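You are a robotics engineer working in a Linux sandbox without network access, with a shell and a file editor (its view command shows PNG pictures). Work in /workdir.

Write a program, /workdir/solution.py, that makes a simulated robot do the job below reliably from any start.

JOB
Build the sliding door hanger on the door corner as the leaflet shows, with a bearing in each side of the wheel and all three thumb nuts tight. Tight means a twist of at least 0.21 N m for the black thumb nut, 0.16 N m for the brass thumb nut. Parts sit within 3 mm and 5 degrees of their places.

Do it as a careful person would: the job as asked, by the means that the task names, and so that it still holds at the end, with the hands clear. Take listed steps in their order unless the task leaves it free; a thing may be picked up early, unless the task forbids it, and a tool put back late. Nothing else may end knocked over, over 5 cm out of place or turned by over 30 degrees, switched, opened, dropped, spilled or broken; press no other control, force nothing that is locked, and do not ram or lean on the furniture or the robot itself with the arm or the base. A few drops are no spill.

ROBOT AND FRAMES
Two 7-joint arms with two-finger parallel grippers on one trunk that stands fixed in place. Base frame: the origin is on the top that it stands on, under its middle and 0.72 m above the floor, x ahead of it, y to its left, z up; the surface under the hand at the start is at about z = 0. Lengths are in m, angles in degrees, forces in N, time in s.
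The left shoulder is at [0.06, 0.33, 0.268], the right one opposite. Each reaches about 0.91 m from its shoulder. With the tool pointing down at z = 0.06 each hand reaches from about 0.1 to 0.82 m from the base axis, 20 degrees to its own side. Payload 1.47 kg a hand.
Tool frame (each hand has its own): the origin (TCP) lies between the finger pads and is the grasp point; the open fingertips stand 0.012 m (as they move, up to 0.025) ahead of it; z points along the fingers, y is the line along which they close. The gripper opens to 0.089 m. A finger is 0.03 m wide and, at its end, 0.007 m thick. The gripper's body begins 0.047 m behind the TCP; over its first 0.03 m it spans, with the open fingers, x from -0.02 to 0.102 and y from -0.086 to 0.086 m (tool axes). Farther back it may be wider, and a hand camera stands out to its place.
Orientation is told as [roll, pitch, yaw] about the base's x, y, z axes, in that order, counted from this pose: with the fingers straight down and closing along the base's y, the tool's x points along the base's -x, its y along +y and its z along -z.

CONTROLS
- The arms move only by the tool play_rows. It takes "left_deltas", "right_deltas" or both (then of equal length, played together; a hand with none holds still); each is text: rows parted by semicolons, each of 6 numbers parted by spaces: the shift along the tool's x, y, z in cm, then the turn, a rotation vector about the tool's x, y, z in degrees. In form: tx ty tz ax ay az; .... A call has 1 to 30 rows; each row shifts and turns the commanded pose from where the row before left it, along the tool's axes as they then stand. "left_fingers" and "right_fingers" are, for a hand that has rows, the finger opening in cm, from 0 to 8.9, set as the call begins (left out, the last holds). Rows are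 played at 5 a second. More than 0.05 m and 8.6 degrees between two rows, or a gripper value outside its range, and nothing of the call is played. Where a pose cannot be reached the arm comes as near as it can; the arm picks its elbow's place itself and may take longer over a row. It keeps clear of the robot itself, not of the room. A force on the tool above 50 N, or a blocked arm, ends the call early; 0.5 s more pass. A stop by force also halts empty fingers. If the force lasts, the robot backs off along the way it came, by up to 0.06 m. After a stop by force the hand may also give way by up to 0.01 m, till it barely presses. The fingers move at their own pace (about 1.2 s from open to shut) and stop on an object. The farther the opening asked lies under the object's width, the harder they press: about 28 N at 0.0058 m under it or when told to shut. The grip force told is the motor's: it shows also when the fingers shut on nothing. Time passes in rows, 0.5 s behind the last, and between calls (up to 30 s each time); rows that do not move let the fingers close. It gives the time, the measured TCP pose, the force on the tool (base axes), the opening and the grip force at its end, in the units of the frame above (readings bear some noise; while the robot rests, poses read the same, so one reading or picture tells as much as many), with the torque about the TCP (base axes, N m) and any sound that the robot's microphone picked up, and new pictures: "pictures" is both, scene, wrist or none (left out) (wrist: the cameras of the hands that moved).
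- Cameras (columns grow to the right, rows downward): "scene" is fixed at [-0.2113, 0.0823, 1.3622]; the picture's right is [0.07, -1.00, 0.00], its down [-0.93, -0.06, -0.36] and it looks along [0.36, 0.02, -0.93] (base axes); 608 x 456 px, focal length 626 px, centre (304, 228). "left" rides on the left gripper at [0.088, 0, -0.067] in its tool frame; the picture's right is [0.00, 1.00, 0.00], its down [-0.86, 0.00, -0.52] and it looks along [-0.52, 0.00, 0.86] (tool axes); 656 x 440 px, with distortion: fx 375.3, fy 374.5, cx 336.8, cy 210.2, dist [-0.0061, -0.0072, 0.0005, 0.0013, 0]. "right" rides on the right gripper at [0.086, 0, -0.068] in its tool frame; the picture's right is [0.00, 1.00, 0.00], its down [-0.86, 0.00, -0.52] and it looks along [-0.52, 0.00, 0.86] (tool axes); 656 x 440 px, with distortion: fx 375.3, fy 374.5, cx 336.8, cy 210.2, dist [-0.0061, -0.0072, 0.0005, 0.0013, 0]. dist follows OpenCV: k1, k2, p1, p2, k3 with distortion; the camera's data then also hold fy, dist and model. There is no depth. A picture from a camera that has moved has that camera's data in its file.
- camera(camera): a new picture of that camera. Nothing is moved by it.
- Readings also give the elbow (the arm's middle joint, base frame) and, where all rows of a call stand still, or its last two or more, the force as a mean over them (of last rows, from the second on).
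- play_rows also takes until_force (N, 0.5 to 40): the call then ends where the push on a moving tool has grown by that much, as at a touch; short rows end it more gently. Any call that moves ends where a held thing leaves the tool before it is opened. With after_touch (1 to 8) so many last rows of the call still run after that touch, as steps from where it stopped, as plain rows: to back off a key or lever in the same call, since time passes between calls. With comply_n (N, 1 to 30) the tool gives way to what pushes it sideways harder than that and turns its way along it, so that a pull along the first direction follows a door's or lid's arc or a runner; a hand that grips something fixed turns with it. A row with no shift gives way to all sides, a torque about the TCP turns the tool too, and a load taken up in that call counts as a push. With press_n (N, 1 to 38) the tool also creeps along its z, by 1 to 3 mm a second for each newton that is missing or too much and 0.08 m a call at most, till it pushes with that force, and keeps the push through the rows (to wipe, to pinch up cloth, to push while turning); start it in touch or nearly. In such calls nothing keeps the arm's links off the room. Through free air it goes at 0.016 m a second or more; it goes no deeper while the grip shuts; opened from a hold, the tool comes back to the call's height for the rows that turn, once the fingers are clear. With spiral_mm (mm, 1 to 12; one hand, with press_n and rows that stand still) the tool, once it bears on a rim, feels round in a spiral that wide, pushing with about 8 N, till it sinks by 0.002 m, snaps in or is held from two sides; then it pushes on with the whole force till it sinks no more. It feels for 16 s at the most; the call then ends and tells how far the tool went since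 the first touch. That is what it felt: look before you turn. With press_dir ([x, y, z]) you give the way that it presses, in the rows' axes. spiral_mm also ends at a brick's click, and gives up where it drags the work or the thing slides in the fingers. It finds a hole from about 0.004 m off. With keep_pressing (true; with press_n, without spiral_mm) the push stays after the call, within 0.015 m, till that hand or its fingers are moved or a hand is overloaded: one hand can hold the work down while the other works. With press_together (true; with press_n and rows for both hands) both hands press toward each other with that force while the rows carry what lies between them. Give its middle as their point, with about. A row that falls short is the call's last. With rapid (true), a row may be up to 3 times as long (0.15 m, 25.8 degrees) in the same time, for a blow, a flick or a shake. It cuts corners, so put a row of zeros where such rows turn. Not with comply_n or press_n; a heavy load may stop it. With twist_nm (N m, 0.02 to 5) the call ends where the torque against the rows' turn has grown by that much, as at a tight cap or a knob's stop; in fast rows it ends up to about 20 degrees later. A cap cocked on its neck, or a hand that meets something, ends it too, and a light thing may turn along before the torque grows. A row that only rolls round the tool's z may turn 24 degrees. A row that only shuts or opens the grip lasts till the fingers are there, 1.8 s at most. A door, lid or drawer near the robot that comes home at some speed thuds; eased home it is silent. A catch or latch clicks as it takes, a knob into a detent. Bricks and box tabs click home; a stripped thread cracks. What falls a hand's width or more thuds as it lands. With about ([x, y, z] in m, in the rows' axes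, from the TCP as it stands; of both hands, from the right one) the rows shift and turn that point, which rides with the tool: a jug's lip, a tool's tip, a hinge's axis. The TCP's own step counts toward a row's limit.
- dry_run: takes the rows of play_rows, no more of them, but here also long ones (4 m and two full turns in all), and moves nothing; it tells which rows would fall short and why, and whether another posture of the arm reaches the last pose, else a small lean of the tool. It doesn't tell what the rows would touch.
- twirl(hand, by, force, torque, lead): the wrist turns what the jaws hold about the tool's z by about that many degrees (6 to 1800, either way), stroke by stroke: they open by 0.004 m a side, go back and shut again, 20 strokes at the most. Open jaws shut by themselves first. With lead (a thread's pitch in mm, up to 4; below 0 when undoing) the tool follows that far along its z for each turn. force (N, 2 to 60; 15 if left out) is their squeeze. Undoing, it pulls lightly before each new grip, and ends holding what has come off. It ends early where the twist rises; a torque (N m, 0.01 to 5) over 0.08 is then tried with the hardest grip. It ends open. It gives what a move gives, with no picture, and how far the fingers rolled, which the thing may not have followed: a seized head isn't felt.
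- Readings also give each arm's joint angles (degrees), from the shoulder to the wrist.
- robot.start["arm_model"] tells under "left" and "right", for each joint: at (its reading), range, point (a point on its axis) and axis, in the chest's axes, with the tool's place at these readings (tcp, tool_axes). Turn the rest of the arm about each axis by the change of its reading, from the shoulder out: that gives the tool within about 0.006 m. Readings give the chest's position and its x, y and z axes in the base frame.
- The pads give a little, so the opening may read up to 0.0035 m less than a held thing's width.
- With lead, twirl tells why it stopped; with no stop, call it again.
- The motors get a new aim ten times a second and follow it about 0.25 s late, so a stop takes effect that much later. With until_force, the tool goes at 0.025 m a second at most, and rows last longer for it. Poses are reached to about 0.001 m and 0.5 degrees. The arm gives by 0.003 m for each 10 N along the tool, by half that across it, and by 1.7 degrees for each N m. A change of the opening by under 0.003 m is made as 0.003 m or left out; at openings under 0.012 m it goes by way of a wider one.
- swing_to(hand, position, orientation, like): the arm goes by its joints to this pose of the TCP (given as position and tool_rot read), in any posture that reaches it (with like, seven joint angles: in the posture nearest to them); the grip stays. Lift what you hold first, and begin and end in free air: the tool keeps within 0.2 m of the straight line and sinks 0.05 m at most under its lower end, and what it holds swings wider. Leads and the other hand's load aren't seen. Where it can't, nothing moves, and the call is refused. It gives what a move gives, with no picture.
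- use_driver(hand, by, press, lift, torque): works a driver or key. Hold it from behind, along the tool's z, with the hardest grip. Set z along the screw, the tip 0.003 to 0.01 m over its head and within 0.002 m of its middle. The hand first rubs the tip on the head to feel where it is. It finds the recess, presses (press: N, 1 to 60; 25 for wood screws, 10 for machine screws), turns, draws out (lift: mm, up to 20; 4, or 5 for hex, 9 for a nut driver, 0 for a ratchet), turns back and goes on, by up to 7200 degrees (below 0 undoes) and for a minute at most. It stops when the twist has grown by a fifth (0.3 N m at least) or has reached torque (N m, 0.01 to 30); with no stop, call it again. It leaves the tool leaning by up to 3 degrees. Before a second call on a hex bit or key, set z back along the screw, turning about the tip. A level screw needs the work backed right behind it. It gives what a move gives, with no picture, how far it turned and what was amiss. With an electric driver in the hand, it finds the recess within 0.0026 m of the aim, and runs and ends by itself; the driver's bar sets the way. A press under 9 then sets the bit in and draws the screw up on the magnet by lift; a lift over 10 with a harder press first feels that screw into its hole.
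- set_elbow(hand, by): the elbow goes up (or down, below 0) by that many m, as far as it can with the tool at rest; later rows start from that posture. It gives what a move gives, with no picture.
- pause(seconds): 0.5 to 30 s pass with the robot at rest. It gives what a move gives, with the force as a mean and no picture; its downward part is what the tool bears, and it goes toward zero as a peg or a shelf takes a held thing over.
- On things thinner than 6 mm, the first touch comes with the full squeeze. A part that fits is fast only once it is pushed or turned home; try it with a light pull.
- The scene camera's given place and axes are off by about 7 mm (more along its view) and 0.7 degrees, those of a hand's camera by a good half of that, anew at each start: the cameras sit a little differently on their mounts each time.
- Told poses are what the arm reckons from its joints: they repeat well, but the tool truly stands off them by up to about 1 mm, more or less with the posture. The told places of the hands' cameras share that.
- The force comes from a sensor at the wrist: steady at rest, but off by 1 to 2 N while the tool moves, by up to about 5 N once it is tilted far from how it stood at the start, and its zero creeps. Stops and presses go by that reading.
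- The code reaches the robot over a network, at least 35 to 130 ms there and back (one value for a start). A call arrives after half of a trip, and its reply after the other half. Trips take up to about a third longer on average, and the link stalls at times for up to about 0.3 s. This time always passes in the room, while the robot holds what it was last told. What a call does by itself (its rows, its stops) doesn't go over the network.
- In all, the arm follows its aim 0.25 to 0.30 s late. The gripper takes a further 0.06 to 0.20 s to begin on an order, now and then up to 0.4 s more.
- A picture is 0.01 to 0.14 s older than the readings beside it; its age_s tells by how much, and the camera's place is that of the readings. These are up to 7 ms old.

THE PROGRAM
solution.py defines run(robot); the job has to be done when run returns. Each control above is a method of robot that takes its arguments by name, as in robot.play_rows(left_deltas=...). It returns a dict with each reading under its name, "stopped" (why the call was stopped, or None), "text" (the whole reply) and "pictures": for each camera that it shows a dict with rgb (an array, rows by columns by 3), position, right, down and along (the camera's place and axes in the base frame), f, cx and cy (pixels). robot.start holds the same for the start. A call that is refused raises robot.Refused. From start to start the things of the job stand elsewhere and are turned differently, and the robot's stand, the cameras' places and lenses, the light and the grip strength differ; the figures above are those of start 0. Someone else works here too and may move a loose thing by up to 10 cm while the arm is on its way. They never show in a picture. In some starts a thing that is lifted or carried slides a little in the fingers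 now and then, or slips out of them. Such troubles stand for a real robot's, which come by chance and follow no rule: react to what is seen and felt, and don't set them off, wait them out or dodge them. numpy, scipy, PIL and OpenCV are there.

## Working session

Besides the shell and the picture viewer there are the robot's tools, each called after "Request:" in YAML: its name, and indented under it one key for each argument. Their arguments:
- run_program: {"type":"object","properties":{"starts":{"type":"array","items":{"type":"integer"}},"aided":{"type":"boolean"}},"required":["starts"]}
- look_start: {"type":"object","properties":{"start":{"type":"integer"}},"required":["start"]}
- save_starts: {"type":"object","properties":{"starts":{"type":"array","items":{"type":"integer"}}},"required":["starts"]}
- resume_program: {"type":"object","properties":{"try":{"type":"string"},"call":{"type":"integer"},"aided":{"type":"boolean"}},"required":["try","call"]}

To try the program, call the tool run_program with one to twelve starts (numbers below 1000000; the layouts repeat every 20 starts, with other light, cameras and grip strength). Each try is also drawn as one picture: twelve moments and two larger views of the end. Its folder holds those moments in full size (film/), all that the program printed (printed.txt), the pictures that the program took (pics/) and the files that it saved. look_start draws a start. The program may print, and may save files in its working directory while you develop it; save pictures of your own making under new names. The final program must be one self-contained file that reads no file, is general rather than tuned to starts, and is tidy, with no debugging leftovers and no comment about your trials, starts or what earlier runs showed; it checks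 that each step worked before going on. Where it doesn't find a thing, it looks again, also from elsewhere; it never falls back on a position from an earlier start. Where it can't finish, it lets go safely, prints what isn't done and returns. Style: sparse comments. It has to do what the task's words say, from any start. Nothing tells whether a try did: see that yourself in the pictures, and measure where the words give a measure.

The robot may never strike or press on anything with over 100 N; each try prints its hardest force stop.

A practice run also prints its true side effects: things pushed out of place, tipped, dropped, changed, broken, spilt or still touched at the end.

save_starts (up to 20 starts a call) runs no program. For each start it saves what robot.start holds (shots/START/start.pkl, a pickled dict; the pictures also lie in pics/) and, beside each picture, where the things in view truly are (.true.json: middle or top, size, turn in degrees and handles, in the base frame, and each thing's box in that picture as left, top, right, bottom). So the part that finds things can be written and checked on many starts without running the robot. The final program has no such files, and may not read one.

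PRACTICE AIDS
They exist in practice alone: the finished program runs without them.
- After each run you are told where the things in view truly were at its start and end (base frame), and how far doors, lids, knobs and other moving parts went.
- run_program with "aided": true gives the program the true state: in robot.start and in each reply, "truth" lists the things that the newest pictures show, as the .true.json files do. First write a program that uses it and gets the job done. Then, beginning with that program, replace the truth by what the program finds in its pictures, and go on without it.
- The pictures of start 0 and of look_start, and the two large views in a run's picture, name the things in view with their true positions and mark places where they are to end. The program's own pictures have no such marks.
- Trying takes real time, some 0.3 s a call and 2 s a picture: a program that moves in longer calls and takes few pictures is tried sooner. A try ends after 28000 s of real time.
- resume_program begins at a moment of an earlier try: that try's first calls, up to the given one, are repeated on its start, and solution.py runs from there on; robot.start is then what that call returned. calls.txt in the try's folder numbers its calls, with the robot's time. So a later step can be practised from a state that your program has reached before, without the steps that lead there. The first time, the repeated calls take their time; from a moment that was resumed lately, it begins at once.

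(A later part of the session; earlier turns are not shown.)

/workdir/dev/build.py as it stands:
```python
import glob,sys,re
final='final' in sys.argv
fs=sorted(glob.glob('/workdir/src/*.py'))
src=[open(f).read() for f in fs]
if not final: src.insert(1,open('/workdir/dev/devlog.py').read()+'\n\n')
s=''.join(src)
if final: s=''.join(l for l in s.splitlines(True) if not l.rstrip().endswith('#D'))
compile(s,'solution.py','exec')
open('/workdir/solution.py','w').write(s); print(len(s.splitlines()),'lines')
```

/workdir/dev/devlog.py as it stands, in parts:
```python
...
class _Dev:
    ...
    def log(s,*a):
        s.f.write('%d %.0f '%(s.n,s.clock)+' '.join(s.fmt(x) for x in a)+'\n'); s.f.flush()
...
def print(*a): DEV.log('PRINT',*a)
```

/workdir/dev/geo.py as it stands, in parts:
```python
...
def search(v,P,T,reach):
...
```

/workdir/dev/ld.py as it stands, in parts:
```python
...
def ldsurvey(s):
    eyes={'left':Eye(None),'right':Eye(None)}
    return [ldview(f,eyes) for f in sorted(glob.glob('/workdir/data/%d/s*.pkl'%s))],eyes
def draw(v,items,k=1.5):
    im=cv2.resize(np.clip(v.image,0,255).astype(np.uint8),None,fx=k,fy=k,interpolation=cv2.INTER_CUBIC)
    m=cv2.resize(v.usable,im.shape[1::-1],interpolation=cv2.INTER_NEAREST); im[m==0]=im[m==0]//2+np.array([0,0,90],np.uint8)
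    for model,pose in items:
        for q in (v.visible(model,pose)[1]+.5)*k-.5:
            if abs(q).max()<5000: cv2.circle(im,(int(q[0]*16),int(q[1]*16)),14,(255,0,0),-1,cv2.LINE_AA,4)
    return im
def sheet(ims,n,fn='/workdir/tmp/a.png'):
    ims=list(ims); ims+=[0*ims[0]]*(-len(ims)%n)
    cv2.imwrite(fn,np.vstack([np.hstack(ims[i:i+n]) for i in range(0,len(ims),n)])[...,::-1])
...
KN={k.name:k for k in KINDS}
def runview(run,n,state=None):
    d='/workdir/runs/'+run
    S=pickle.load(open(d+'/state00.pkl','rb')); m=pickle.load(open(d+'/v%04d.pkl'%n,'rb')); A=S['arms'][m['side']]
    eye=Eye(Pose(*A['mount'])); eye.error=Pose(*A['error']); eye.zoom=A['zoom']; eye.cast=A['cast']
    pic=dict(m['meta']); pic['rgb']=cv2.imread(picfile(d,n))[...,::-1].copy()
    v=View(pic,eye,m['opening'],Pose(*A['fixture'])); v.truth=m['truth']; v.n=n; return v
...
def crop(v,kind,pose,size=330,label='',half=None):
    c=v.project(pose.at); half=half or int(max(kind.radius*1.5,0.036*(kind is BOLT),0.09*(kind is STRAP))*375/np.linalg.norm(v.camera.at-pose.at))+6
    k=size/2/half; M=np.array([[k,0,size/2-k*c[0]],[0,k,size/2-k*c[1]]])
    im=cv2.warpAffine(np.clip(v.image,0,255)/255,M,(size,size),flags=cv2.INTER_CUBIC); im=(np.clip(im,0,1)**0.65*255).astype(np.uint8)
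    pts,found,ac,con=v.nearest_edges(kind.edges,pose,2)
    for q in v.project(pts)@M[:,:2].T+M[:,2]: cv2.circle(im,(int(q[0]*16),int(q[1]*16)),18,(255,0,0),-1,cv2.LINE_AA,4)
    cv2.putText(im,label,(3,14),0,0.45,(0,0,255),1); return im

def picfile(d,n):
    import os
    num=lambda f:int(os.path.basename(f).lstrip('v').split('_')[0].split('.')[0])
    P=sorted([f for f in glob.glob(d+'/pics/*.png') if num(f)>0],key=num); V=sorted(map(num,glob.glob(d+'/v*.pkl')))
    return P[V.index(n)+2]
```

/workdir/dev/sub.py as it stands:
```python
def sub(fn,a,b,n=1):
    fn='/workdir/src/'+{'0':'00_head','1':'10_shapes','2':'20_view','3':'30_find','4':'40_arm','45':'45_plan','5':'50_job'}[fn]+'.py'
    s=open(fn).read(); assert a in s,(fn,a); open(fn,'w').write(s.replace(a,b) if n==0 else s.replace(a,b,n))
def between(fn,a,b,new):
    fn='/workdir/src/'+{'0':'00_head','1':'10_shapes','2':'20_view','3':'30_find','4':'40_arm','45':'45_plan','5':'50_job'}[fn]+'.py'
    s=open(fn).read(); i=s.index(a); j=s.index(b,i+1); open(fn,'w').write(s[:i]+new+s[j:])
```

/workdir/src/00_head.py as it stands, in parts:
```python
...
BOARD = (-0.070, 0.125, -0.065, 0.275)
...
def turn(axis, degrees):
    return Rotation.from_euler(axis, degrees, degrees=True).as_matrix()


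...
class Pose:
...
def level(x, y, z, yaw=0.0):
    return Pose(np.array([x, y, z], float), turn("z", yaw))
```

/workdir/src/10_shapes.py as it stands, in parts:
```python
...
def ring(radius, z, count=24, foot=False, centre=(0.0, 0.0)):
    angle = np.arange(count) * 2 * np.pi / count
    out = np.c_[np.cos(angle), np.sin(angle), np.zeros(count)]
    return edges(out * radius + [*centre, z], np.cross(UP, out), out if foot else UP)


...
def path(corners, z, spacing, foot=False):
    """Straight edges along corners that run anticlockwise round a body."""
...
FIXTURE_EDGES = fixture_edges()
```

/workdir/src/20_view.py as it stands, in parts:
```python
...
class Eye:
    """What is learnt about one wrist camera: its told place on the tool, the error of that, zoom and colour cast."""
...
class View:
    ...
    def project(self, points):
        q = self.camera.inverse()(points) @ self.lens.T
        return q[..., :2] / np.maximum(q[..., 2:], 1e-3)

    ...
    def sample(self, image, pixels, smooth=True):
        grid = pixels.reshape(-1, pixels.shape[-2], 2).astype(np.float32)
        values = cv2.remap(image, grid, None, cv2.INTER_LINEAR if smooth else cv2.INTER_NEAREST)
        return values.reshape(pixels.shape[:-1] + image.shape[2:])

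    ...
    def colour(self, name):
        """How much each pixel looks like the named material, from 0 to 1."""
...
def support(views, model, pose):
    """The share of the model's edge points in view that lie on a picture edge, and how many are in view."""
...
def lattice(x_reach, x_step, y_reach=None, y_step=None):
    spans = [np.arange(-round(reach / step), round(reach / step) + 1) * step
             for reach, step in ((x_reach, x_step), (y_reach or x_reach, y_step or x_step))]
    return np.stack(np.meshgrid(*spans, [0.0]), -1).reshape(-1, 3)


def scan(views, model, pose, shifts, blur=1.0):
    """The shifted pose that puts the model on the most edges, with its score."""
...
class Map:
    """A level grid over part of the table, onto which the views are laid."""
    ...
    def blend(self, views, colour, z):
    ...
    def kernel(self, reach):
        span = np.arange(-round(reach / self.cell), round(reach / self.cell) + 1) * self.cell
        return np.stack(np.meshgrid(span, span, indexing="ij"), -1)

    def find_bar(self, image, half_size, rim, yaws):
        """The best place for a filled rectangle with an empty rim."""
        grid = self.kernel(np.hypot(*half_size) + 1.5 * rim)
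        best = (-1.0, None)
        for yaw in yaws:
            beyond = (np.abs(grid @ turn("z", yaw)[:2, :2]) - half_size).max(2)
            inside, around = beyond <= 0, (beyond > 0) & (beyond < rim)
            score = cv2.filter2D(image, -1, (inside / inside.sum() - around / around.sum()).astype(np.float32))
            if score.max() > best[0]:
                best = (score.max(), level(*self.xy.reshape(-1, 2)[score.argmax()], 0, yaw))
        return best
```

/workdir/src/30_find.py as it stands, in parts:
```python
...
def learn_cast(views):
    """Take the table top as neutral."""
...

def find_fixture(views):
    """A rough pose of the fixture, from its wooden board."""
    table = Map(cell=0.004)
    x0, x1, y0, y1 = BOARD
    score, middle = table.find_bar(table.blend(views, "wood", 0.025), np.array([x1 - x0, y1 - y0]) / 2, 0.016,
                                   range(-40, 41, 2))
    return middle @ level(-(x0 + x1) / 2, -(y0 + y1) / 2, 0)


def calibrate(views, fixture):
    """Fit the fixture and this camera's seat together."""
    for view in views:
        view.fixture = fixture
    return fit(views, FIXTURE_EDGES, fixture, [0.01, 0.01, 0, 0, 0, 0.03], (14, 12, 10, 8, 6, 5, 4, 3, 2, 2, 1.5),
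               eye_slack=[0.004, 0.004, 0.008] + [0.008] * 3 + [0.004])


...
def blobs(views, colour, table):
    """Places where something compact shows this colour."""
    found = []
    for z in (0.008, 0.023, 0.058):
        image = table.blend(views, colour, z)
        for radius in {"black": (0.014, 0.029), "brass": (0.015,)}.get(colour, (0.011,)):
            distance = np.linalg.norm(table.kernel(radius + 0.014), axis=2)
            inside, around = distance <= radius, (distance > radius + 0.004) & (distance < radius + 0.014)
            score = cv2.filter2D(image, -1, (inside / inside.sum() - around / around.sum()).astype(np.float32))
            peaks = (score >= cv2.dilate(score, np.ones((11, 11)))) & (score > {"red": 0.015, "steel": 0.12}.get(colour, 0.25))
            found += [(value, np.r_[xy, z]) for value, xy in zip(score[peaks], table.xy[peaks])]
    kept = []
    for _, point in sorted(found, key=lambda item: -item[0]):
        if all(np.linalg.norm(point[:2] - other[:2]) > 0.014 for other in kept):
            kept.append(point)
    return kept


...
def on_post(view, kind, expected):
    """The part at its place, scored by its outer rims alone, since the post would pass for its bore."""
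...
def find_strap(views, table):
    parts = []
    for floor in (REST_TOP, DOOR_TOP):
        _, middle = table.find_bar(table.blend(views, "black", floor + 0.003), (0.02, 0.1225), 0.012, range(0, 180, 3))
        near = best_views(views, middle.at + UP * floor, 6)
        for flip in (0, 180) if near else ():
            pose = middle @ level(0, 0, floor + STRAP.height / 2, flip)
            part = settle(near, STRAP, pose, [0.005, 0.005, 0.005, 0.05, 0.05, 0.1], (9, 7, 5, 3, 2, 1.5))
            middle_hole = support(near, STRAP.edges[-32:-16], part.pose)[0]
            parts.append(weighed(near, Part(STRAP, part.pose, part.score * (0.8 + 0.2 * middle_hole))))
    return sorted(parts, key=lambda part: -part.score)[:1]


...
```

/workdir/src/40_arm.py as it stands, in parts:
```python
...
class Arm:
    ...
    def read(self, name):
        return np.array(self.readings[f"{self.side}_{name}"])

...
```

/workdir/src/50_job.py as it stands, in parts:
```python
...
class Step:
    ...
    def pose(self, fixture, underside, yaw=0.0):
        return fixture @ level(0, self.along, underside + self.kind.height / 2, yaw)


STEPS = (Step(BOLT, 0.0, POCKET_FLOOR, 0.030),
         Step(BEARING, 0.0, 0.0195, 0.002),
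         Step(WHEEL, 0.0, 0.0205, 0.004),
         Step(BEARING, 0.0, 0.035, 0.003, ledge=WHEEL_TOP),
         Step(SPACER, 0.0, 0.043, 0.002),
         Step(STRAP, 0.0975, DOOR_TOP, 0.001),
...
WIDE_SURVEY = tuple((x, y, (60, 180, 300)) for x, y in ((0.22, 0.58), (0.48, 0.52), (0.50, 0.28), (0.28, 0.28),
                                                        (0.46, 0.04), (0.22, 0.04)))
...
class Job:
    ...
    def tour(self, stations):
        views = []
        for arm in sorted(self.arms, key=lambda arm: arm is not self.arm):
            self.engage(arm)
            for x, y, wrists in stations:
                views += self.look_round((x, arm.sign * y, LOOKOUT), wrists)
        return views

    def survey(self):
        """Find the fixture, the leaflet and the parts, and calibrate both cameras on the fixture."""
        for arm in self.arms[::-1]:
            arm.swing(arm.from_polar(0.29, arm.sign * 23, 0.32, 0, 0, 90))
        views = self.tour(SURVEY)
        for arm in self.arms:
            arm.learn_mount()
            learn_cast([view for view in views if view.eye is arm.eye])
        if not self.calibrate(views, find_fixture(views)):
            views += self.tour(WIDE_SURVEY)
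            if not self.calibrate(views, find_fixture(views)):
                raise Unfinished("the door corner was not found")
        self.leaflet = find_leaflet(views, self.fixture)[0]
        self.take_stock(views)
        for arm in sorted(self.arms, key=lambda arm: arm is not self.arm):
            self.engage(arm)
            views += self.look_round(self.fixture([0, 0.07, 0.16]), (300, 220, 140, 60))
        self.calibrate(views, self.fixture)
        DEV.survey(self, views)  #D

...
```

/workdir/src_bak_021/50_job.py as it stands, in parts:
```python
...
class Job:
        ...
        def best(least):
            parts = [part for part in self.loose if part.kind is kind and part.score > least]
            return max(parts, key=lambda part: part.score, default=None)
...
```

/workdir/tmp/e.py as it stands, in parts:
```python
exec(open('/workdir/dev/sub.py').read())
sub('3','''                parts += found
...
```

```bash
cd /workdir && cat > tmp/sv.py <<'E'
import sys
exec(open('/workdir/dev/ld.py').read())
def rawviews(run,upto=None):
    d='/workdir/runs/'+run; import json
    eyes={}; vs=[]
    for f in sorted(glob.glob(d+'/v*.pkl')):
        n=int(f[-8:-4])
        if upto and n>upto: break
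        m=pickle.load(open(f,'rb')); pic=dict(m['meta']); pic['rgb']=cv2.imread(picfile(d,n))[...,::-1].copy()
        h=m['side']
        if h not in eyes:
            J=json.load(open(d+'/pics/000_%s.json'%h))
            eyes[h]=Eye(Pose(np.array([0.087,0,-0.0675]),np.array([[0,1,0],[-0.856,0,-0.517],[-0.517,0,0.856]]).T))
        v=View(pic,eyes[h],m['opening']); v.hand=h; v.n=n; vs.append(v)
    return vs,eyes
E
cat > tmp/s1.py <<'E'
exec(open('/workdir/tmp/sv.py').read())
vs,eyes=rawviews(sys.argv[1],52)
for h in eyes: learn_cast([v for v in vs if v.hand==h]); print(h,eyes[h].cast)
f0=find_fixture(vs); print(f0.at,f0.yaw)
for h in eyes:
    hv=[v for v in vs if v.hand==h]; f=calibrate(hv,f0); print(h,f.at*1e3,f.yaw,eyes[h].error.at*1e3,support(hv,FIXTURE_EDGES,f))
table = Map(cell=0.004); w=table.blend(vs,'wood',0.025)
cv2.imwrite('tmp/b.png',cv2.resize((w[::-1,::-1]*255).astype(np.uint8),None,fx=2,fy=2))
sheet([draw(v,[(FIXTURE_EDGES,f)],0.6) for v in vs[4:11]+vs[15:20]],4)
E
python tmp/s1.py 035_start212
```

```text
right [0.11 0.16]
left [0.02 0.13]
[0.3  0.19 0.  ] -4.0
right [309.04 205.8    0.  ] -1.4986304560888897 [  5.59   2.85 -20.2 ] (np.float64(0.13247691728755895), 345)
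left [300.39 187.09   0.  ] -3.9821948935373968 [11.07  9.89  2.33] (np.float64(0.10433713000595424), 1425)
```

View /workdir/tmp/a.png

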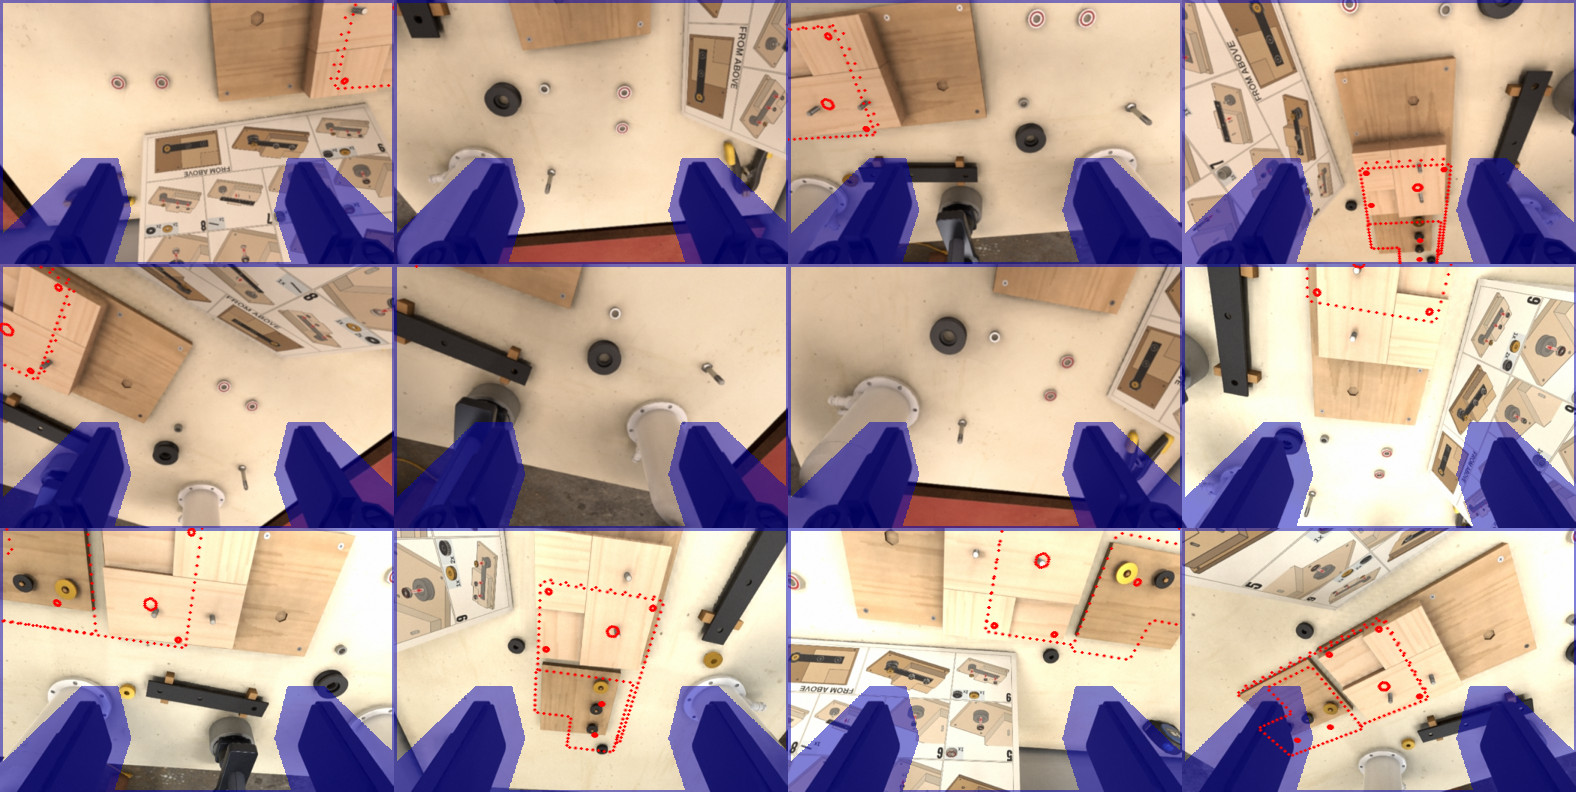

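View /workdir/tmp/b.png

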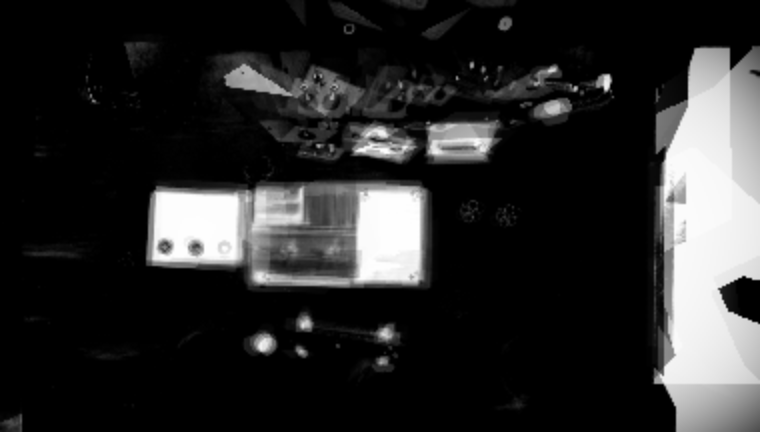

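```bash
cd /workdir && cp -r src src_bak_035 && cat dev/sub.py && cat > tmp/e1.py <<'E'
exec(open('/workdir/dev/sub.py').read())
between('2','    def find_bar(self','\0END' ,'') if 0 else None
s=open('/workdir/src/20_view.py').read()
i=s.index('    def find_bar(self')
s=s[:i]+'''    def peaks(self, score, apart):
        return score >= cv2.dilate(score, np.ones((2 * round(apart / self.cell) + 1,) * 2))

    def find_bars(self, image, half_size, rim, yaws):
        """Places for a filled rectangle with an empty rim, the best first."""
        grid, scores = self.kernel(np.hypot(*half_size) + 1.5 * rim), []
        for yaw in yaws:
            beyond = (np.abs(grid @ turn("z", yaw)[:2, :2]) - half_size).max(2)
            inside, around = beyond <= 0, (beyond > 0) & (beyond < rim)
            scores.append(cv2.filter2D(image, -1, (inside / inside.sum() - around / around.sum()).astype(np.float32)))
        score, yaw = np.max(scores, axis=0), np.array(yaws)[np.argmax(scores, axis=0)]
        peaks = self.peaks(score, rim)
        return [level(*self.xy[peaks][k], 0, yaw[peaks][k]) for k in np.argsort(-score[peaks])[:8]]


'''
open('/workdir/src/20_view.py','w').write(s)
between('3','def find_fixture(views):','def calibrate(','''def find_fixture(views):
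    """A rough pose of the fixture: of the wooden patches of its size, the one that shows its edges best."""
    table, (x0, x1, y0, y1) = Map(cell=0.004), BOARD
    bars = table.find_bars(table.blend(views, "wood", 0.025), ((x1 - x0) / 2, (y1 - y0) / 2), 0.016, range(-40, 41, 2))
    guesses = [scan(views, FIXTURE_EDGES, middle @ level(0, 0, 0, yaw) @ level(-(x0 + x1) / 2, -(y0 + y1) / 2, 0),
                    lattice(0.016, 0.004), 4.0) for middle in bars for yaw in (-4, -2, 0, 2, 4)]
    return max(guesses, key=lambda guess: guess[0])[1]


''')
sub('3','''_, middle = table.find_bar(table.blend(views, "black", floor + 0.003), (0.02, 0.1225), 0.012, range(0, 180, 3))''','''middle = table.find_bars(table.blend(views, "black", floor + 0.003), (0.02, 0.1225), 0.012, range(0, 180, 3))[0]''')
sub('3','''peaks = (score >= cv2.dilate(score, np.ones((11, 11)))) & (score''','''peaks = table.peaks(score, 0.01) & (score''')
E
python tmp/e1.py && cat > tmp/s2.py <<'E'
exec(open('/workdir/tmp/sv.py').read())
for run in sys.argv[1:]:
    if '_' in run: vs,eyes=rawviews(run,52)
    else: vs,eyes=ldsurvey(int(run)); vs=vs[:22]
    for h in eyes: learn_cast([v for v in vs if v.hand==h])
    t=time.time()
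    table, (x0, x1, y0, y1) = Map(cell=0.004), BOARD
    bars = table.find_bars(table.blend(vs, "wood", 0.025), ((x1 - x0) / 2, (y1 - y0) / 2), 0.016, range(-40, 41, 2))
    G=[max([scan(vs, FIXTURE_EDGES, middle @ level(0, 0, 0, yaw) @ level(-(x0 + x1) / 2, -(y0 + y1) / 2, 0),lattice(0.016, 0.004), 4.0) for yaw in (-4, -2, 0, 2, 4)],key=lambda g:g[0]) for middle in bars]
    f0=max(G,key=lambda g:g[0])[1]; t=time.time()-t
    out=[]
    for h in eyes:
        hv=[v for v in vs if v.hand==h]; f=calibrate(hv,f0); out.append('%s d=%s dy=%.1f sup %.2f'%(h[0],np.round((f.at-f0.at)[:2]*1e3),f.yaw-f0.yaw,support(hv,FIXTURE_EDGES,f)[0]))
    print(run,'%.0fs'%t,np.round([g[0]*1000 for g in G]).astype(int),*out)
E
cat dev/par.sh; nproc; dev/par.sh tmp/s2.py 035_start212 $(ls runs | grep -E '^03[45]' | grep -v 212) $(seq 100 119)
```

```text
def sub(fn,a,b,n=1):
    fn='/workdir/src/'+{'0':'00_head','1':'10_shapes','2':'20_view','3':'30_find','4':'40_arm','45':'45_plan','5':'50_job'}[fn]+'.py'
    s=open(fn).read(); assert a in s,(fn,a); open(fn,'w').write(s.replace(a,b) if n==0 else s.replace(a,b,n))
def between(fn,a,b,new):
    fn='/workdir/src/'+{'0':'00_head','1':'10_shapes','2':'20_view','3':'30_find','4':'40_arm','45':'45_plan','5':'50_job'}[fn]+'.py'
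    s=open(fn).read(); i=s.index(a); j=s.index(b,i+1); open(fn,'w').write(s[:i]+new+s[j:])
#!/bin/bash
# par.sh script args... : split args over two processes
s=$1; shift; a=("$@"); n=${#a[@]}; h=$(((n+1)/2))
OMP_NUM_THREADS=1 OPENBLAS_NUM_THREADS=1 python $s ${a[@]:0:$h} > /workdir/tmp/o1.txt 2>&1 &
OMP_NUM_THREADS=1 OPENBLAS_NUM_THREADS=1 python $s ${a[@]:$h} > /workdir/tmp/o2.txt 2>&1; wait; cat /workdir/tmp/o1.txt /workdir/tmp/o2.txt
2
035_start212 2s [20 70 30 16  7  5  4 22] r d=[-1.  4.] dy=-0.1 sup 0.69 l d=[-1.  4.] dy=-0.1 sup 0.70
034_start190 2s [83 54 31 18 21 22  8 16] r d=[ 1. -1.] dy=-0.0 sup 0.69 l d=[ 2. -1.] dy=0.0 sup 0.73
034_start191 2s [58 21  5  3 14  3 23 21] r d=[-6. -1.] dy=0.1 sup 0.69 l d=[-7. -2.] dy=-0.0 sup 0.69
034_start192 2s [78 24 18  8  4  5 24  3] r d=[-1.  4.] dy=0.0 sup 0.68 l d=[-0.  4.] dy=-0.0 sup 0.70
034_start193 2s [75 17 21 -1 -1 -1 -1 -1] r d=[-3. -0.] dy=0.0 sup 0.66 l d=[-2. -0.] dy=-0.0 sup 0.72
034_start194 2s [103  30  22  -1  -2  -2  -1  -1] r d=[ 0. -0.] dy=-0.0 sup 0.70 l d=[-0. -2.] dy=0.0 sup 0.71
034_start195 2s [93 23 16 -1 -1 -1 -1 -1] r d=[2. 1.] dy=0.1 sup 0.70 l d=[2. 0.] dy=0.1 sup 0.72
034_start196 2s [92 33 22 -1 -1 -1 -1 -1] r d=[-1.  0.] dy=0.0 sup 0.70 l d=[-1.  0.] dy=0.0 sup 0.69
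034_start197 2s [82 16 28  2  1  0  5 17] r d=[ 3. -2.] dy=-0.0 sup 0.66 l d=[ 4. -1.] dy=0.0 sup 0.75
034_start198 2s [86 17 22 17  4  2 18 19] r d=[1. 1.] dy=0.1 sup 0.69 l d=[1. 0.] dy=0.1 sup 0.68
034_start199 2s [69  3  5 18 17  3  7 10] r d=[-1. -1.] dy=0.1 sup 0.69 l d=[-0. -3.] dy=-0.0 sup 0.74
034_start202 2s [56 15 13  6  5  3  3  2] r d=[-3. -2.] dy=-0.0 sup 0.75 l d=[-5. -2.] dy=0.0 sup 0.69
034_start204 2s [77  5 24  4 22  2 11  7] r d=[-1. -1.] dy=0.1 sup 0.67 l d=[-1. -2.] dy=0.0 sup 0.67
035_start203 2s [79 35  4  4 15  2 22 16] r d=[-1. -0.] dy=0.2 sup 0.69 l d=[-0. -2.] dy=0.0 sup 0.72
035_start207 2s [62 22 27 15  4  4  6  3] r d=[-1. -2.] dy=0.2 sup 0.70 l d=[ 0. -0.] dy=0.2 sup 0.67
035_start209 2s [68 25 -1 -1 -1 -1 -1 -1] r d=[-2. -4.] dy=-0.0 sup 0.65 l d=[-3. -4.] dy=0.1 sup 0.68
035_start215 2s [85 20 -1  0 -2 -2 -2 -2] r d=[-1. -0.] dy=-0.1 sup 0.66 l d=[-2.  1.] dy=0.0 sup 0.73
035_start217 2s [75 29 17 17 17  2 -1  0] r d=[-1. -2.] dy=0.0 sup 0.68 l d=[-0. -1.] dy=0.2 sup 0.74
035_start218 2s [83 15 18 16  2 18 19 24] r d=[ 1. -1.] dy=0.1 sup 0.70 l d=[-0. -0.] dy=-0.0 sup 0.67
035_start224 2s [65  4  4 24 22  4 12  8] r d=[-0. -1.] dy=0.0 sup 0.68 l d=[ 0. -3.] dy=0.0 sup 0.70
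100 2s [95 28 28 35 12  5  5  3] l d=[-0.  2.] dy=-0.0 sup 0.73 r d=[-1.  3.] dy=0.1 sup 0.74
101 2s [85  3  4 27  4 19 30 29] l d=[-1.  1.] dy=-0.1 sup 0.68 r d=[-0.  3.] dy=0.1 sup 0.71
102 2s [84 18 14  8  3  3  2 34] l d=[-1.  1.] dy=-0.0 sup 0.68 r d=[-1.  2.] dy=-0.1 sup 0.75
103 2s [79 40  5  1 22 16  1 34] l d=[ 0. -6.] dy=0.1 sup 0.74 r d=[-2. -7.] dy=0.1 sup 0.61
104 2s [80  3  3 24 20  3 12 17] l d=[-1.  3.] dy=0.1 sup 0.69 r d=[-0.  3.] dy=0.1 sup 0.71
105 2s [84 32 19 12  2  0  1 15] l d=[1. 2.] dy=0.2 sup 0.75 r d=[1. 2.] dy=-0.1 sup 0.69
106 2s [93 69 27 -2 -2 -2 -2 -2] l d=[-3.  1.] dy=-0.0 sup 0.75 r d=[-2.  0.] dy=0.2 sup 0.68
107 2s [86 26 17 14  6  4 28  2] l d=[-1. -2.] dy=0.1 sup 0.71 r d=[ 0. -1.] dy=0.2 sup 0.71
108 2s [87  4 34  4 21  2 15 15] l d=[-1.  3.] dy=0.0 sup 0.70 r d=[-0.  3.] dy=0.1 sup 0.69
109 2s [79 34  0 -1  0 -1 -1 -1] l d=[-3. -3.] dy=0.1 sup 0.73 r d=[-3. -4.] dy=0.1 sup 0.69
110 2s [75 60 27 21 26 26  8 14] l d=[-4. -5.] dy=0.0 sup 0.70 r d=[-3. -4.] dy=-0.0 sup 0.68
111 2s [83  4 30  3  2 16  6 32] l d=[1. 3.] dy=0.2 sup 0.71 r d=[2. 2.] dy=0.1 sup 0.73
112 2s [93 31  7 18 33  4  6  4] l d=[-2.  1.] dy=0.0 sup 0.71 r d=[1. 1.] dy=0.2 sup 0.69
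113 2s [82 22 -1 -1 -1 -1 -1 -1] l d=[-2. -1.] dy=0.1 sup 0.75 r d=[-1.  1.] dy=-0.0 sup 0.69
114 2s [104  37  27  24  -1  -2  -1  -1] l d=[-1. -3.] dy=0.1 sup 0.73 r d=[ 1. -3.] dy=-0.0 sup 0.73
115 2s [106  28  18  -1  -1  -1  -1  -1] l d=[1. 1.] dy=-0.0 sup 0.76 r d=[ 2. -0.] dy=0.0 sup 0.72
116 2s [86 32 22 -1 -1 -1 -1 -1] l d=[0. 1.] dy=0.2 sup 0.74 r d=[ 0. -0.] dy=0.0 sup 0.72
117 2s [91 18 15 33 25  2  0  0] l d=[ 3. -0.] dy=0.1 sup 0.76 r d=[ 4. -1.] dy=0.1 sup 0.70
118 2s [91 25 17 17  1 21 21 27] l d=[-1. -1.] dy=0.1 sup 0.74 r d=[-2.  0.] dy=0.1 sup 0.70
119 2s [90  4  3 23 18  3  9 10] l d=[-1.  2.] dy=-0.0 sup 0.70 r d=[-1.  4.] dy=0.2 sup 0.73
```

```bash
cd /workdir && cat > tmp/e1.py <<'E'
exec(open('/workdir/dev/sub.py').read())
sub('5','''        if not self.calibrate(views, find_fixture(views)):
            views += self.tour(WIDE_SURVEY)
''','''        if not self.calibrate(views, find_fixture(views)):
            for arm in self.arms:
                arm.eye.error, arm.eye.zoom = level(0, 0, 0), 1.0
            views += self.tour(WIDE_SURVEY)
''')
E
python tmp/e1.py; for r in 217 209 207 218; do echo == $r; awk '$3=="seated"||$3=="INJECT"||$3=="DONE"' runs/035_start$r/log.txt | cut -c1-125 | sed 's/moved//; s/score//; s/tilt 0.0//' | awk '{ $2=""; print }' | grep -B3 -A0 -E 'DONE' | grep -vE '^--' | awk '/INJECT/{f=1} {b=b"\n"$0} /SETBACK/{f=0} /DONE/{ if(f && b !~ /seated.*seated.*seated.*seated/) print b; b=""; f=0}' | head -40; done
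```

```text
== 217

208  INJECT bearing [0.4591 -0.2365 0.1094] [0.0589 -0.0623] 0 -1
284  seated bearing v284 0.56 [0.6, -0.2, 0.7] err [-0.5 -0.1 0.2] tilt 0
284  DONE 2 bearing real 941

299  INJECT wheel [0.4008 -0.1744 0.1123] [0.0008 -0.0001] 2 0
306  seated wheel v306 0.64 [0.6, -0.6, -0.4] err [-0.5 0.5 0.1] tilt 0
306  DONE 3 wheel real 996

373  INJECT spacer [0.4194 -0.1762 0.1132] [0.0193 -0.0019] -5 -4
380  seated spacer v380 0.41 [-0.2, 0.5, 1.4] err [-38.3 2.6 22.4] tilt 90
382  seated spacer v382 0.44 [-0.2, 0.3, 1.2] err [-38.3 2.4 22.2] tilt 90
382  DONE 5 spacer real 1204

396  INJECT strap [0.4004 -0.0769 0.1248] [0.0005 0.0974] 1 0
402  seated strap v402 0.67 [0.0, -0.7, 0.8] err [-0.1 -0.1 0.3] tilt 0 dyaw -0.0
402  DONE 6 strap real 1254

418  INJECT brass washer [0.3885 0.1315 0.1248] [-0.0110 0.3059] 21 4
485  seated brass washer v485 0.76 [0.2, 0.2, 0.9] err [0.5 1.4 0.4] tilt 180
485  DONE 7 brass washer real 1475

617  INJECT black thumb nut [0.3452 -0.0264 0.1123] [-0.0546 0.1480] 10 30
664  DONE 10 black thumb nut real 1975

703  INJECT black thumb nut [0.3591 0.0096 0.1146] [-0.0407 0.1840] -1 -4
731  DONE 11 black thumb nut real 2176

745  INJECT brass thumb nut [0.4012 -0.1744 0.1157] [0.0011 -0.0001] 0 1
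752  DONE 12 brass thumb nut real 2269
== 209

98  INJECT axle bolt [0.4056 -0.2088 0.1102] [0.0552 -0.0841] 3 -2
280  seated axle bolt v280 0.63 [-0.4, -0.2, -1.5] err [ 0.2 -0.1 -2. ] tilt 0 dyaw 0.0
280  DONE 1 axle bolt real 958

294  INJECT bearing [0.4630 -0.1110 0.1070] [0.1128 0.0136] -1 1
320  seated bearing v320 0.55 [0.6, 0.1, 0.6] err [0.2 0.2 0.1] tilt 0
320  DONE 2 bearing real 1067

335  INJECT wheel [0.3339 -0.3659 0.1063] [-0.0167 -0.2412] -1 13
362  seated wheel v362 0.52 [0.7, -0.2, -1.0] err [ 0.3 -0.1 -0.5] tilt 0
362  DONE 3 wheel real 1176

445  INJECT spacer [0.4571 -0.2152 0.1087] [0.1067 -0.0906] -24 -5
517  seated spacer v517 0.35 [-0.3, 0.1, 1.2] err [-62.7 72.2 40.2] tilt 90
519  seated spacer v519 0.42 [-0.1, 0.5, 1.3] err [-62.5 72.6 40.3] tilt 90
519  DONE 5 spacer real 1563

533  INJECT strap [0.3511 -0.0274 0.1145] [0.0010 0.0973] 2 0
540  seated strap v540 0.60 [0.1, 0.6, 0.5] err [0.7 0.2 0. ] tilt 0 dyaw 0.0
540  DONE 6 strap real 1611

556  INJECT brass washer [0.3460 0.1244 0.1252] [-0.0039 0.2492] 2 -4
582  seated brass washer v582 0.62 [0.7, 0.2, 0.7] err [0.6 0.7 0.2] tilt 0
582  DONE 7 brass washer real 1723

596  INJECT black washer [0.3500 -0.0090 0.1244] [-0.0001 0.1157] -1 1
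602  seated black washer v602 0.40 [0.0, -0.1, -0.3] err [-0.3 0.4 -0.8] tilt 0
602  DONE 8 black washer real 1775

616  INJECT black washer [0.3171 0.2444 0.1258] [-0.0326 0.3692] 23 -5
692  seated black washer v692 0.27 [-0.3, 0.0, 1.0] err [-1.8 0.4 0.5] tilt 180
694  seated black washer v694 0.47 [0.2, 0.4, -0.3] err [-1.3 0.8 -0.8] tilt 180
694  DONE 9 black washer real 1999

726  INJECT black thumb nut [0.3180 0.4229 0.1062] [-0.0315 0.5477] 8 -23
760  DONE 10 black thumb nut real 2188

863  INJECT black thumb nut [0.4928 0.3457 0.1057] [0.1432 0.4703] 0 4
907  DONE 11 black thumb nut real 2586
== 207

293  INJECT bearing [0.4521 -0.0218 0.1115] [0.0517 -0.0480] 1 -4
319  seated bearing v319 0.66 [0.3, 0.2, 0.5] err [0. 0.1 0.5] tilt 0
319  DONE 4 bearing real 879

333  INJECT spacer [0.4009 0.0253 0.1164] [0.0007 -0.0007] 1 -3
340  seated spacer v340 0.68 [0.3, 0.3, -0.3] err [0. 0.3 0.7] tilt 0
340  DONE 5 spacer real 927

407  INJECT brass washer [0.3887 0.3514 0.1252] [-0.0107 0.3254] -13 -13
433  seated brass washer v433 0.64 [0.3, 0.0, 1.2] err [0.1 1. 0.7] tilt 180
433  DONE 7 brass washer real 1174

447  INJECT black washer [0.4317 0.3262 0.1252] [0.0322 0.3001] 3 2
480  seated black washer v480 0.48 [-0.3, -0.4, 1.1] err [0.1 0.6 0.6] tilt 0
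480  DONE 8 black washer real 1292

512  INJECT black washer [0.3761 0.3599 0.1100] [-0.0233 0.3340] 0 3
560  seated black washer v560 0.42 [-0.1, 0.5, 0.3] err [-0.1 1.5 -0.2] tilt 0
560  DONE 9 black washer real 1505

574  INJECT black thumb nut [0.4245 0.1593 0.1151] [0.0246 0.1332] -4 -3
619  DONE 10 black thumb nut real 1667
== 218

83  INJECT axle bolt [0.3681 -0.3000 0.1089] [0.0187 -0.0745] 24 22
178  seated axle bolt v178 0.61 [-0.4, 0.3, -1.0] err [-0.4 -0.5 -1.5] tilt 0 dyaw -2.0
178  DONE 1 axle bolt real 668

192  INJECT bearing [0.4066 -0.3757 0.1074] [0.0572 -0.1502] 9 38
219  seated bearing v219 0.57 [0.7, -0.3, 0.7] err [-0.3 -1.1 0.2] tilt 180
219  DONE 2 bearing real 789

234  INJECT wheel [0.3060 -0.3156 0.1057] [-0.0434 -0.0901] 2 1
261  seated wheel v261 0.53 [0.8, 0.1, -1.0] err [-0.1 -0.7 -0.5] tilt 0
261  DONE 3 wheel real 906

276  INJECT bearing [0.3523 -0.2272 0.1683] [0.0030 -0.0017] 3 -3
282  seated bearing v282 0.62 [0.3, 0.0, 1.1] err [ 0.3 -0.8 1.1] tilt 0
282  DONE 4 bearing real 961

313  INJECT spacer [0.3411 -0.3580 0.1099] [-0.0083 -0.1325] 0 4
339  seated spacer v339 0.56 [0.3, -0.3, -0.3] err [-0.6 -0.1 0.7] tilt 180
339  DONE 5 spacer real 1098
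```

```bash
cd /workdir && cat dev/binj.sh; cat dev/inj*.py 2>/dev/null | head -60; ls dev tmp | tr '\n' ' '
```

```text
#!/bin/bash
cd /workdir; python dev/build.py; cat dev/inject.py >> solution.py; [ -n "$1" ] && echo "DROP_STEPS = $1" >> solution.py; true

# practice harness: let go of each part once on its way
_mount = Job.mount
_dropped = set()
_rng = None
DROP_STEPS = range(12)
def _mount_with_drop(self, step):
    global _rng
    if _rng is None: _rng = np.random.default_rng(int(abs(self.fixture.at[1]) * 1e7))
    n = len(self.done)
    if n in DROP_STEPS and n not in _dropped:
        _dropped.add(n)
        arm = self.arm
        target = step.pose(arm.fixture, step.entry + 0.015, self.mounting_yaw(step)) @ self.held.pose.inverse()
        route = self.route(target, arm.opening)
        start = arm.pose.at
        far = [p for p in route if np.linalg.norm((p.at - start)[:2]) > 0.01]
        k = len(route) - len(far) + _rng.integers(0, len(far))
        arm.follow(route[:k + 1])
        wild = _rng.random() < 0.5 and np.linalg.norm((arm.pose.at - target.at)[:2]) > 0.06
        a, b = (_rng.uniform(-25, 25), _rng.uniform(-25, 40)) if wild else _rng.uniform(-5, 5, 2)
        if step.kind is STRAP: b /= 3
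        p = arm.pose.shifted(UP * 0.02 * wild) @ Pose(np.zeros(3), turn("xy", (a, b)))
        here = arm.pose
        arm.play(arm.line(arm.pose, p))
        arm.play([arm.pose] * 3, arm.opening + 0.02)
        arm.play(arm.line(arm.pose, here))
        DEV.log("INJECT", step.kind.name, arm.pose.at, self.fixture.inverse()(arm.pose.at)[:2], round(a), round(b))
        raise Setback("let go for practice")
    _mount(self, step)
Job.mount = _mount_with_drop


def _short_tighten(self, step):
    self.held = None
    self.arm.command("twirl", hand=self.arm.side, by=360, lead=step.pitch_mm, torque=0.08)
    self.short = True
Job.tighten = _short_tighten
_is_seated = Job.is_seated
def _seated(self, step):
    short, self.short = getattr(self, "short", False), False
    return short or _is_seated(self, step)
Job.is_seated = _seated
WALL_LIMIT = 4200
dev: base0.py binj.sh build.py devlog.py geo.py inject.py isum.sh last.sh ld.py off.py par.sh resume.py resume_head.py sub.py sum.sh survey_collect.py tail.sh vis0.py  tmp: a.png ax.py b.png b1.py b2.py b3.py b4.py cal100.pkl cal101.pkl cal102.pkl cal103.pkl cal104.pkl cal105.pkl cal106.pkl cal107.pkl cal108.pkl cal109.pkl cal110.pkl cal111.pkl cal112.pkl cal113.pkl cal114.pkl cal115.pkl cal116.pkl cal117.pkl cal118.pkl cal119.pkl e.py e1.py e2.py e3.py e3.txt e4.py e5.py g1.py h1.py h2.py h3.py h4.py k.py kf.py lf.py look.py m.py m2.py m3.py m4.py m5.py m6.py m7.py o1.txt o2.txt p1.py r1.py s1.py s2.py sc0.png sc12.png sc16.png sc4.png sc8.png sv.py t1.py t2.py t3.py t4.py t5.py t6.py t7.py v.py v1.py v2.py v3.py v4.py w.py x.py 
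```

```bash
cd /workdir && cat > tmp/sp.py <<'E'
exec(open('/workdir/dev/ld.py').read())
import os,re
def seatfits(name,runs=None):
    for d in sorted(glob.glob('/workdir/runs/*')):
        run=os.path.basename(d)
        if int(run[:3])<20 or not os.path.exists(d+'/state00.pkl') or not os.path.exists(d+'/log.txt'): continue
        L=open(d+'/log.txt').read().split('\n')
        done=0
        for l in L:
            w=l.split()
            if len(w)>3 and w[2]=='DONE': done=int(w[3])
            if len(w)>3 and w[2]=='seated' and (name is None or ' '.join(w[3:]).startswith(name+' v')):
                n=int(re.search(r' v(\d+) ',l).group(1))
                try:
                    tag,nm,a,b=pickle.load(open(d+'/f%04d.pkl'%n,'rb'))
                    yield run,n,done,KN[nm],Pose(*a),Pose(*b),l
                except Exception as e: pass
E
cat > tmp/s3.py <<'E'
exec(open('/workdir/tmp/sp.py').read())
ims=[]
for run,n,done,k,a,b,l in seatfits('spacer'):
    try: v=runview(run,n)
    except Exception as e: continue
    s=on_post(v,k,b)
    m=re.search(r'err \[(.*?)\]',l); e=np.linalg.norm([float(x) for x in m.group(1).split()]) if m else -1
    if run>='033' : ims.append(crop(v,k,s.pose,200,'%s %d %.2f e%.0f'%(run[-3:],n,s.score,e),half=36))
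print(len(ims)); sheet(ims[-40:],8)
E
python tmp/s3.py
```

```text
27
```

View /workdir/tmp/a.png

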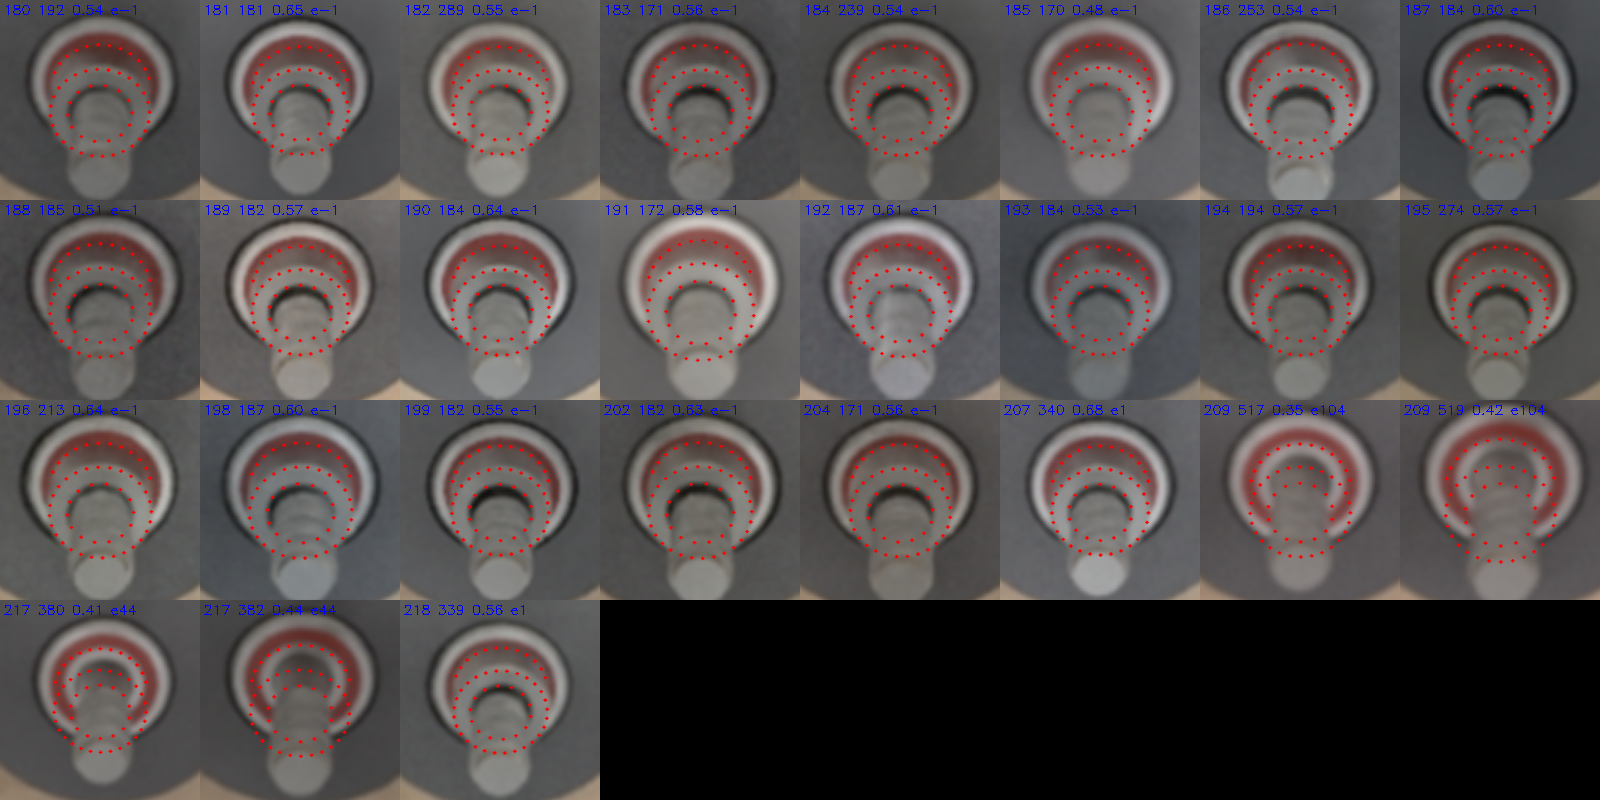

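```bash
cd /workdir && cat > tmp/s4.py <<'E'
exec(open('/workdir/dev/off.py').read())
exec(open('/workdir/tmp/sp.py').read().split('\n',1)[1])
R={}
for run,n,done,k,a,b,l in seatfits(None):
    if run<'030': continue
    try: v=runview(run,n)
    except Exception as e: continue
    L=open('/workdir/runs/%s/log.txt'%run).read()
    ok=re.search(r'\n%d \d+ DONE'%n,L) is not None
    if not ok or (run[-3:] in('209','217') and done==4 and run[:3]=='035'): continue
    for tag,j in (('pos',done),('neg',done+1)):
        if j>=12: continue
        st=STEPS[j]; ex=st.pose(v.fixture,st.seat)
        if tag=='neg' and j in (5,7,8,9,10,11): continue
        s=on_post(v,st.kind,ex); sc=s.score*(abs(s.pose.at[2]-ex.at[2])<0.0025)
        red=v.sample(v.colour('red'),v.project(s.pose(ring(0.0075,0.005)[:,:3]))).mean()/255 if j==4 else 0
        R.setdefault((j,tag),[]).append((sc,red))
    if done in (5,6,7,8,9,10):
        for j in range(done+1,12):
            st=STEPS[j]; ex=st.pose(v.fixture,st.seat)
            if j>=9 and not any(p.along==st.along for p in STEPS[6:done+1]): continue
            if v.sample(v.usable,v.project(ex.at[None]),False)[0]==0: continue
            s=on_post(v,st.kind,ex); R.setdefault((j,'neg'),[]).append((s.score*(abs(s.pose.at[2]-ex.at[2])<0.0025),0))
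for k in sorted(R):
    a=np.array(R[k]); print(k,STEPS[k[0]].kind.name,len(a),np.percentile(a[:,0],[0,10,50,90,100]),np.percentile(a[:,1],[0,10,50,90,100]) if k[0]==4 else '')
E
python tmp/s4.py
```

```text
(0, 'pos') axle bolt 31 [0.56 0.59 0.66 0.72 0.73] 
(1, 'neg') bearing 31 [0. 0. 0. 0. 0.] 
(1, 'pos') bearing 29 [0.48 0.53 0.6  0.65 0.68] 
(2, 'neg') wheel 29 [0.01 0.01 0.03 0.06 0.06] 
(2, 'pos') wheel 28 [0.5  0.53 0.58 0.63 0.64] 
(3, 'neg') bearing 28 [0. 0. 0. 0. 0.] 
(3, 'pos') bearing 28 [0.   0.57 0.62 0.65 0.67] 
(4, 'neg') spacer 28 [0.17 0.38 0.43 0.46 0.47] [0.01 0.18 0.21 0.25 0.33]
(4, 'pos') spacer 25 [0.48 0.53 0.57 0.65 0.73] [0. 0. 0. 0. 0.]
(5, 'pos') strap 26 [0.51 0.57 0.69 0.74 0.76] 
(6, 'neg') brass washer 48 [0.   0.   0.07 0.13 0.14] 
(6, 'pos') brass washer 24 [0.61 0.63 0.69 0.73 0.76] 
(7, 'neg') black washer 50 [0.   0.01 0.04 0.11 0.15] 
(7, 'pos') black washer 24 [0.33 0.4  0.49 0.58 0.59] 
(8, 'neg') black washer 30 [0.02 0.03 0.05 0.12 0.15] 
(8, 'pos') black washer 23 [0.36 0.42 0.5  0.56 0.58] 
(9, 'neg') black thumb nut 47 [0.18 0.21 0.25 0.29 0.33] 
(9, 'pos') black thumb nut 20 [0.38 0.44 0.55 0.61 0.63] 
(10, 'neg') black thumb nut 40 [0.   0.2  0.26 0.3  0.33] 
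(10, 'pos') black thumb nut 18 [0.34 0.46 0.53 0.6  0.66] 
(11, 'neg') brass thumb nut 68 [0.   0.14 0.2  0.26 0.28] 
(11, 'pos') brass thumb nut 10 [0.6  0.6  0.65 0.68 0.71] 
```

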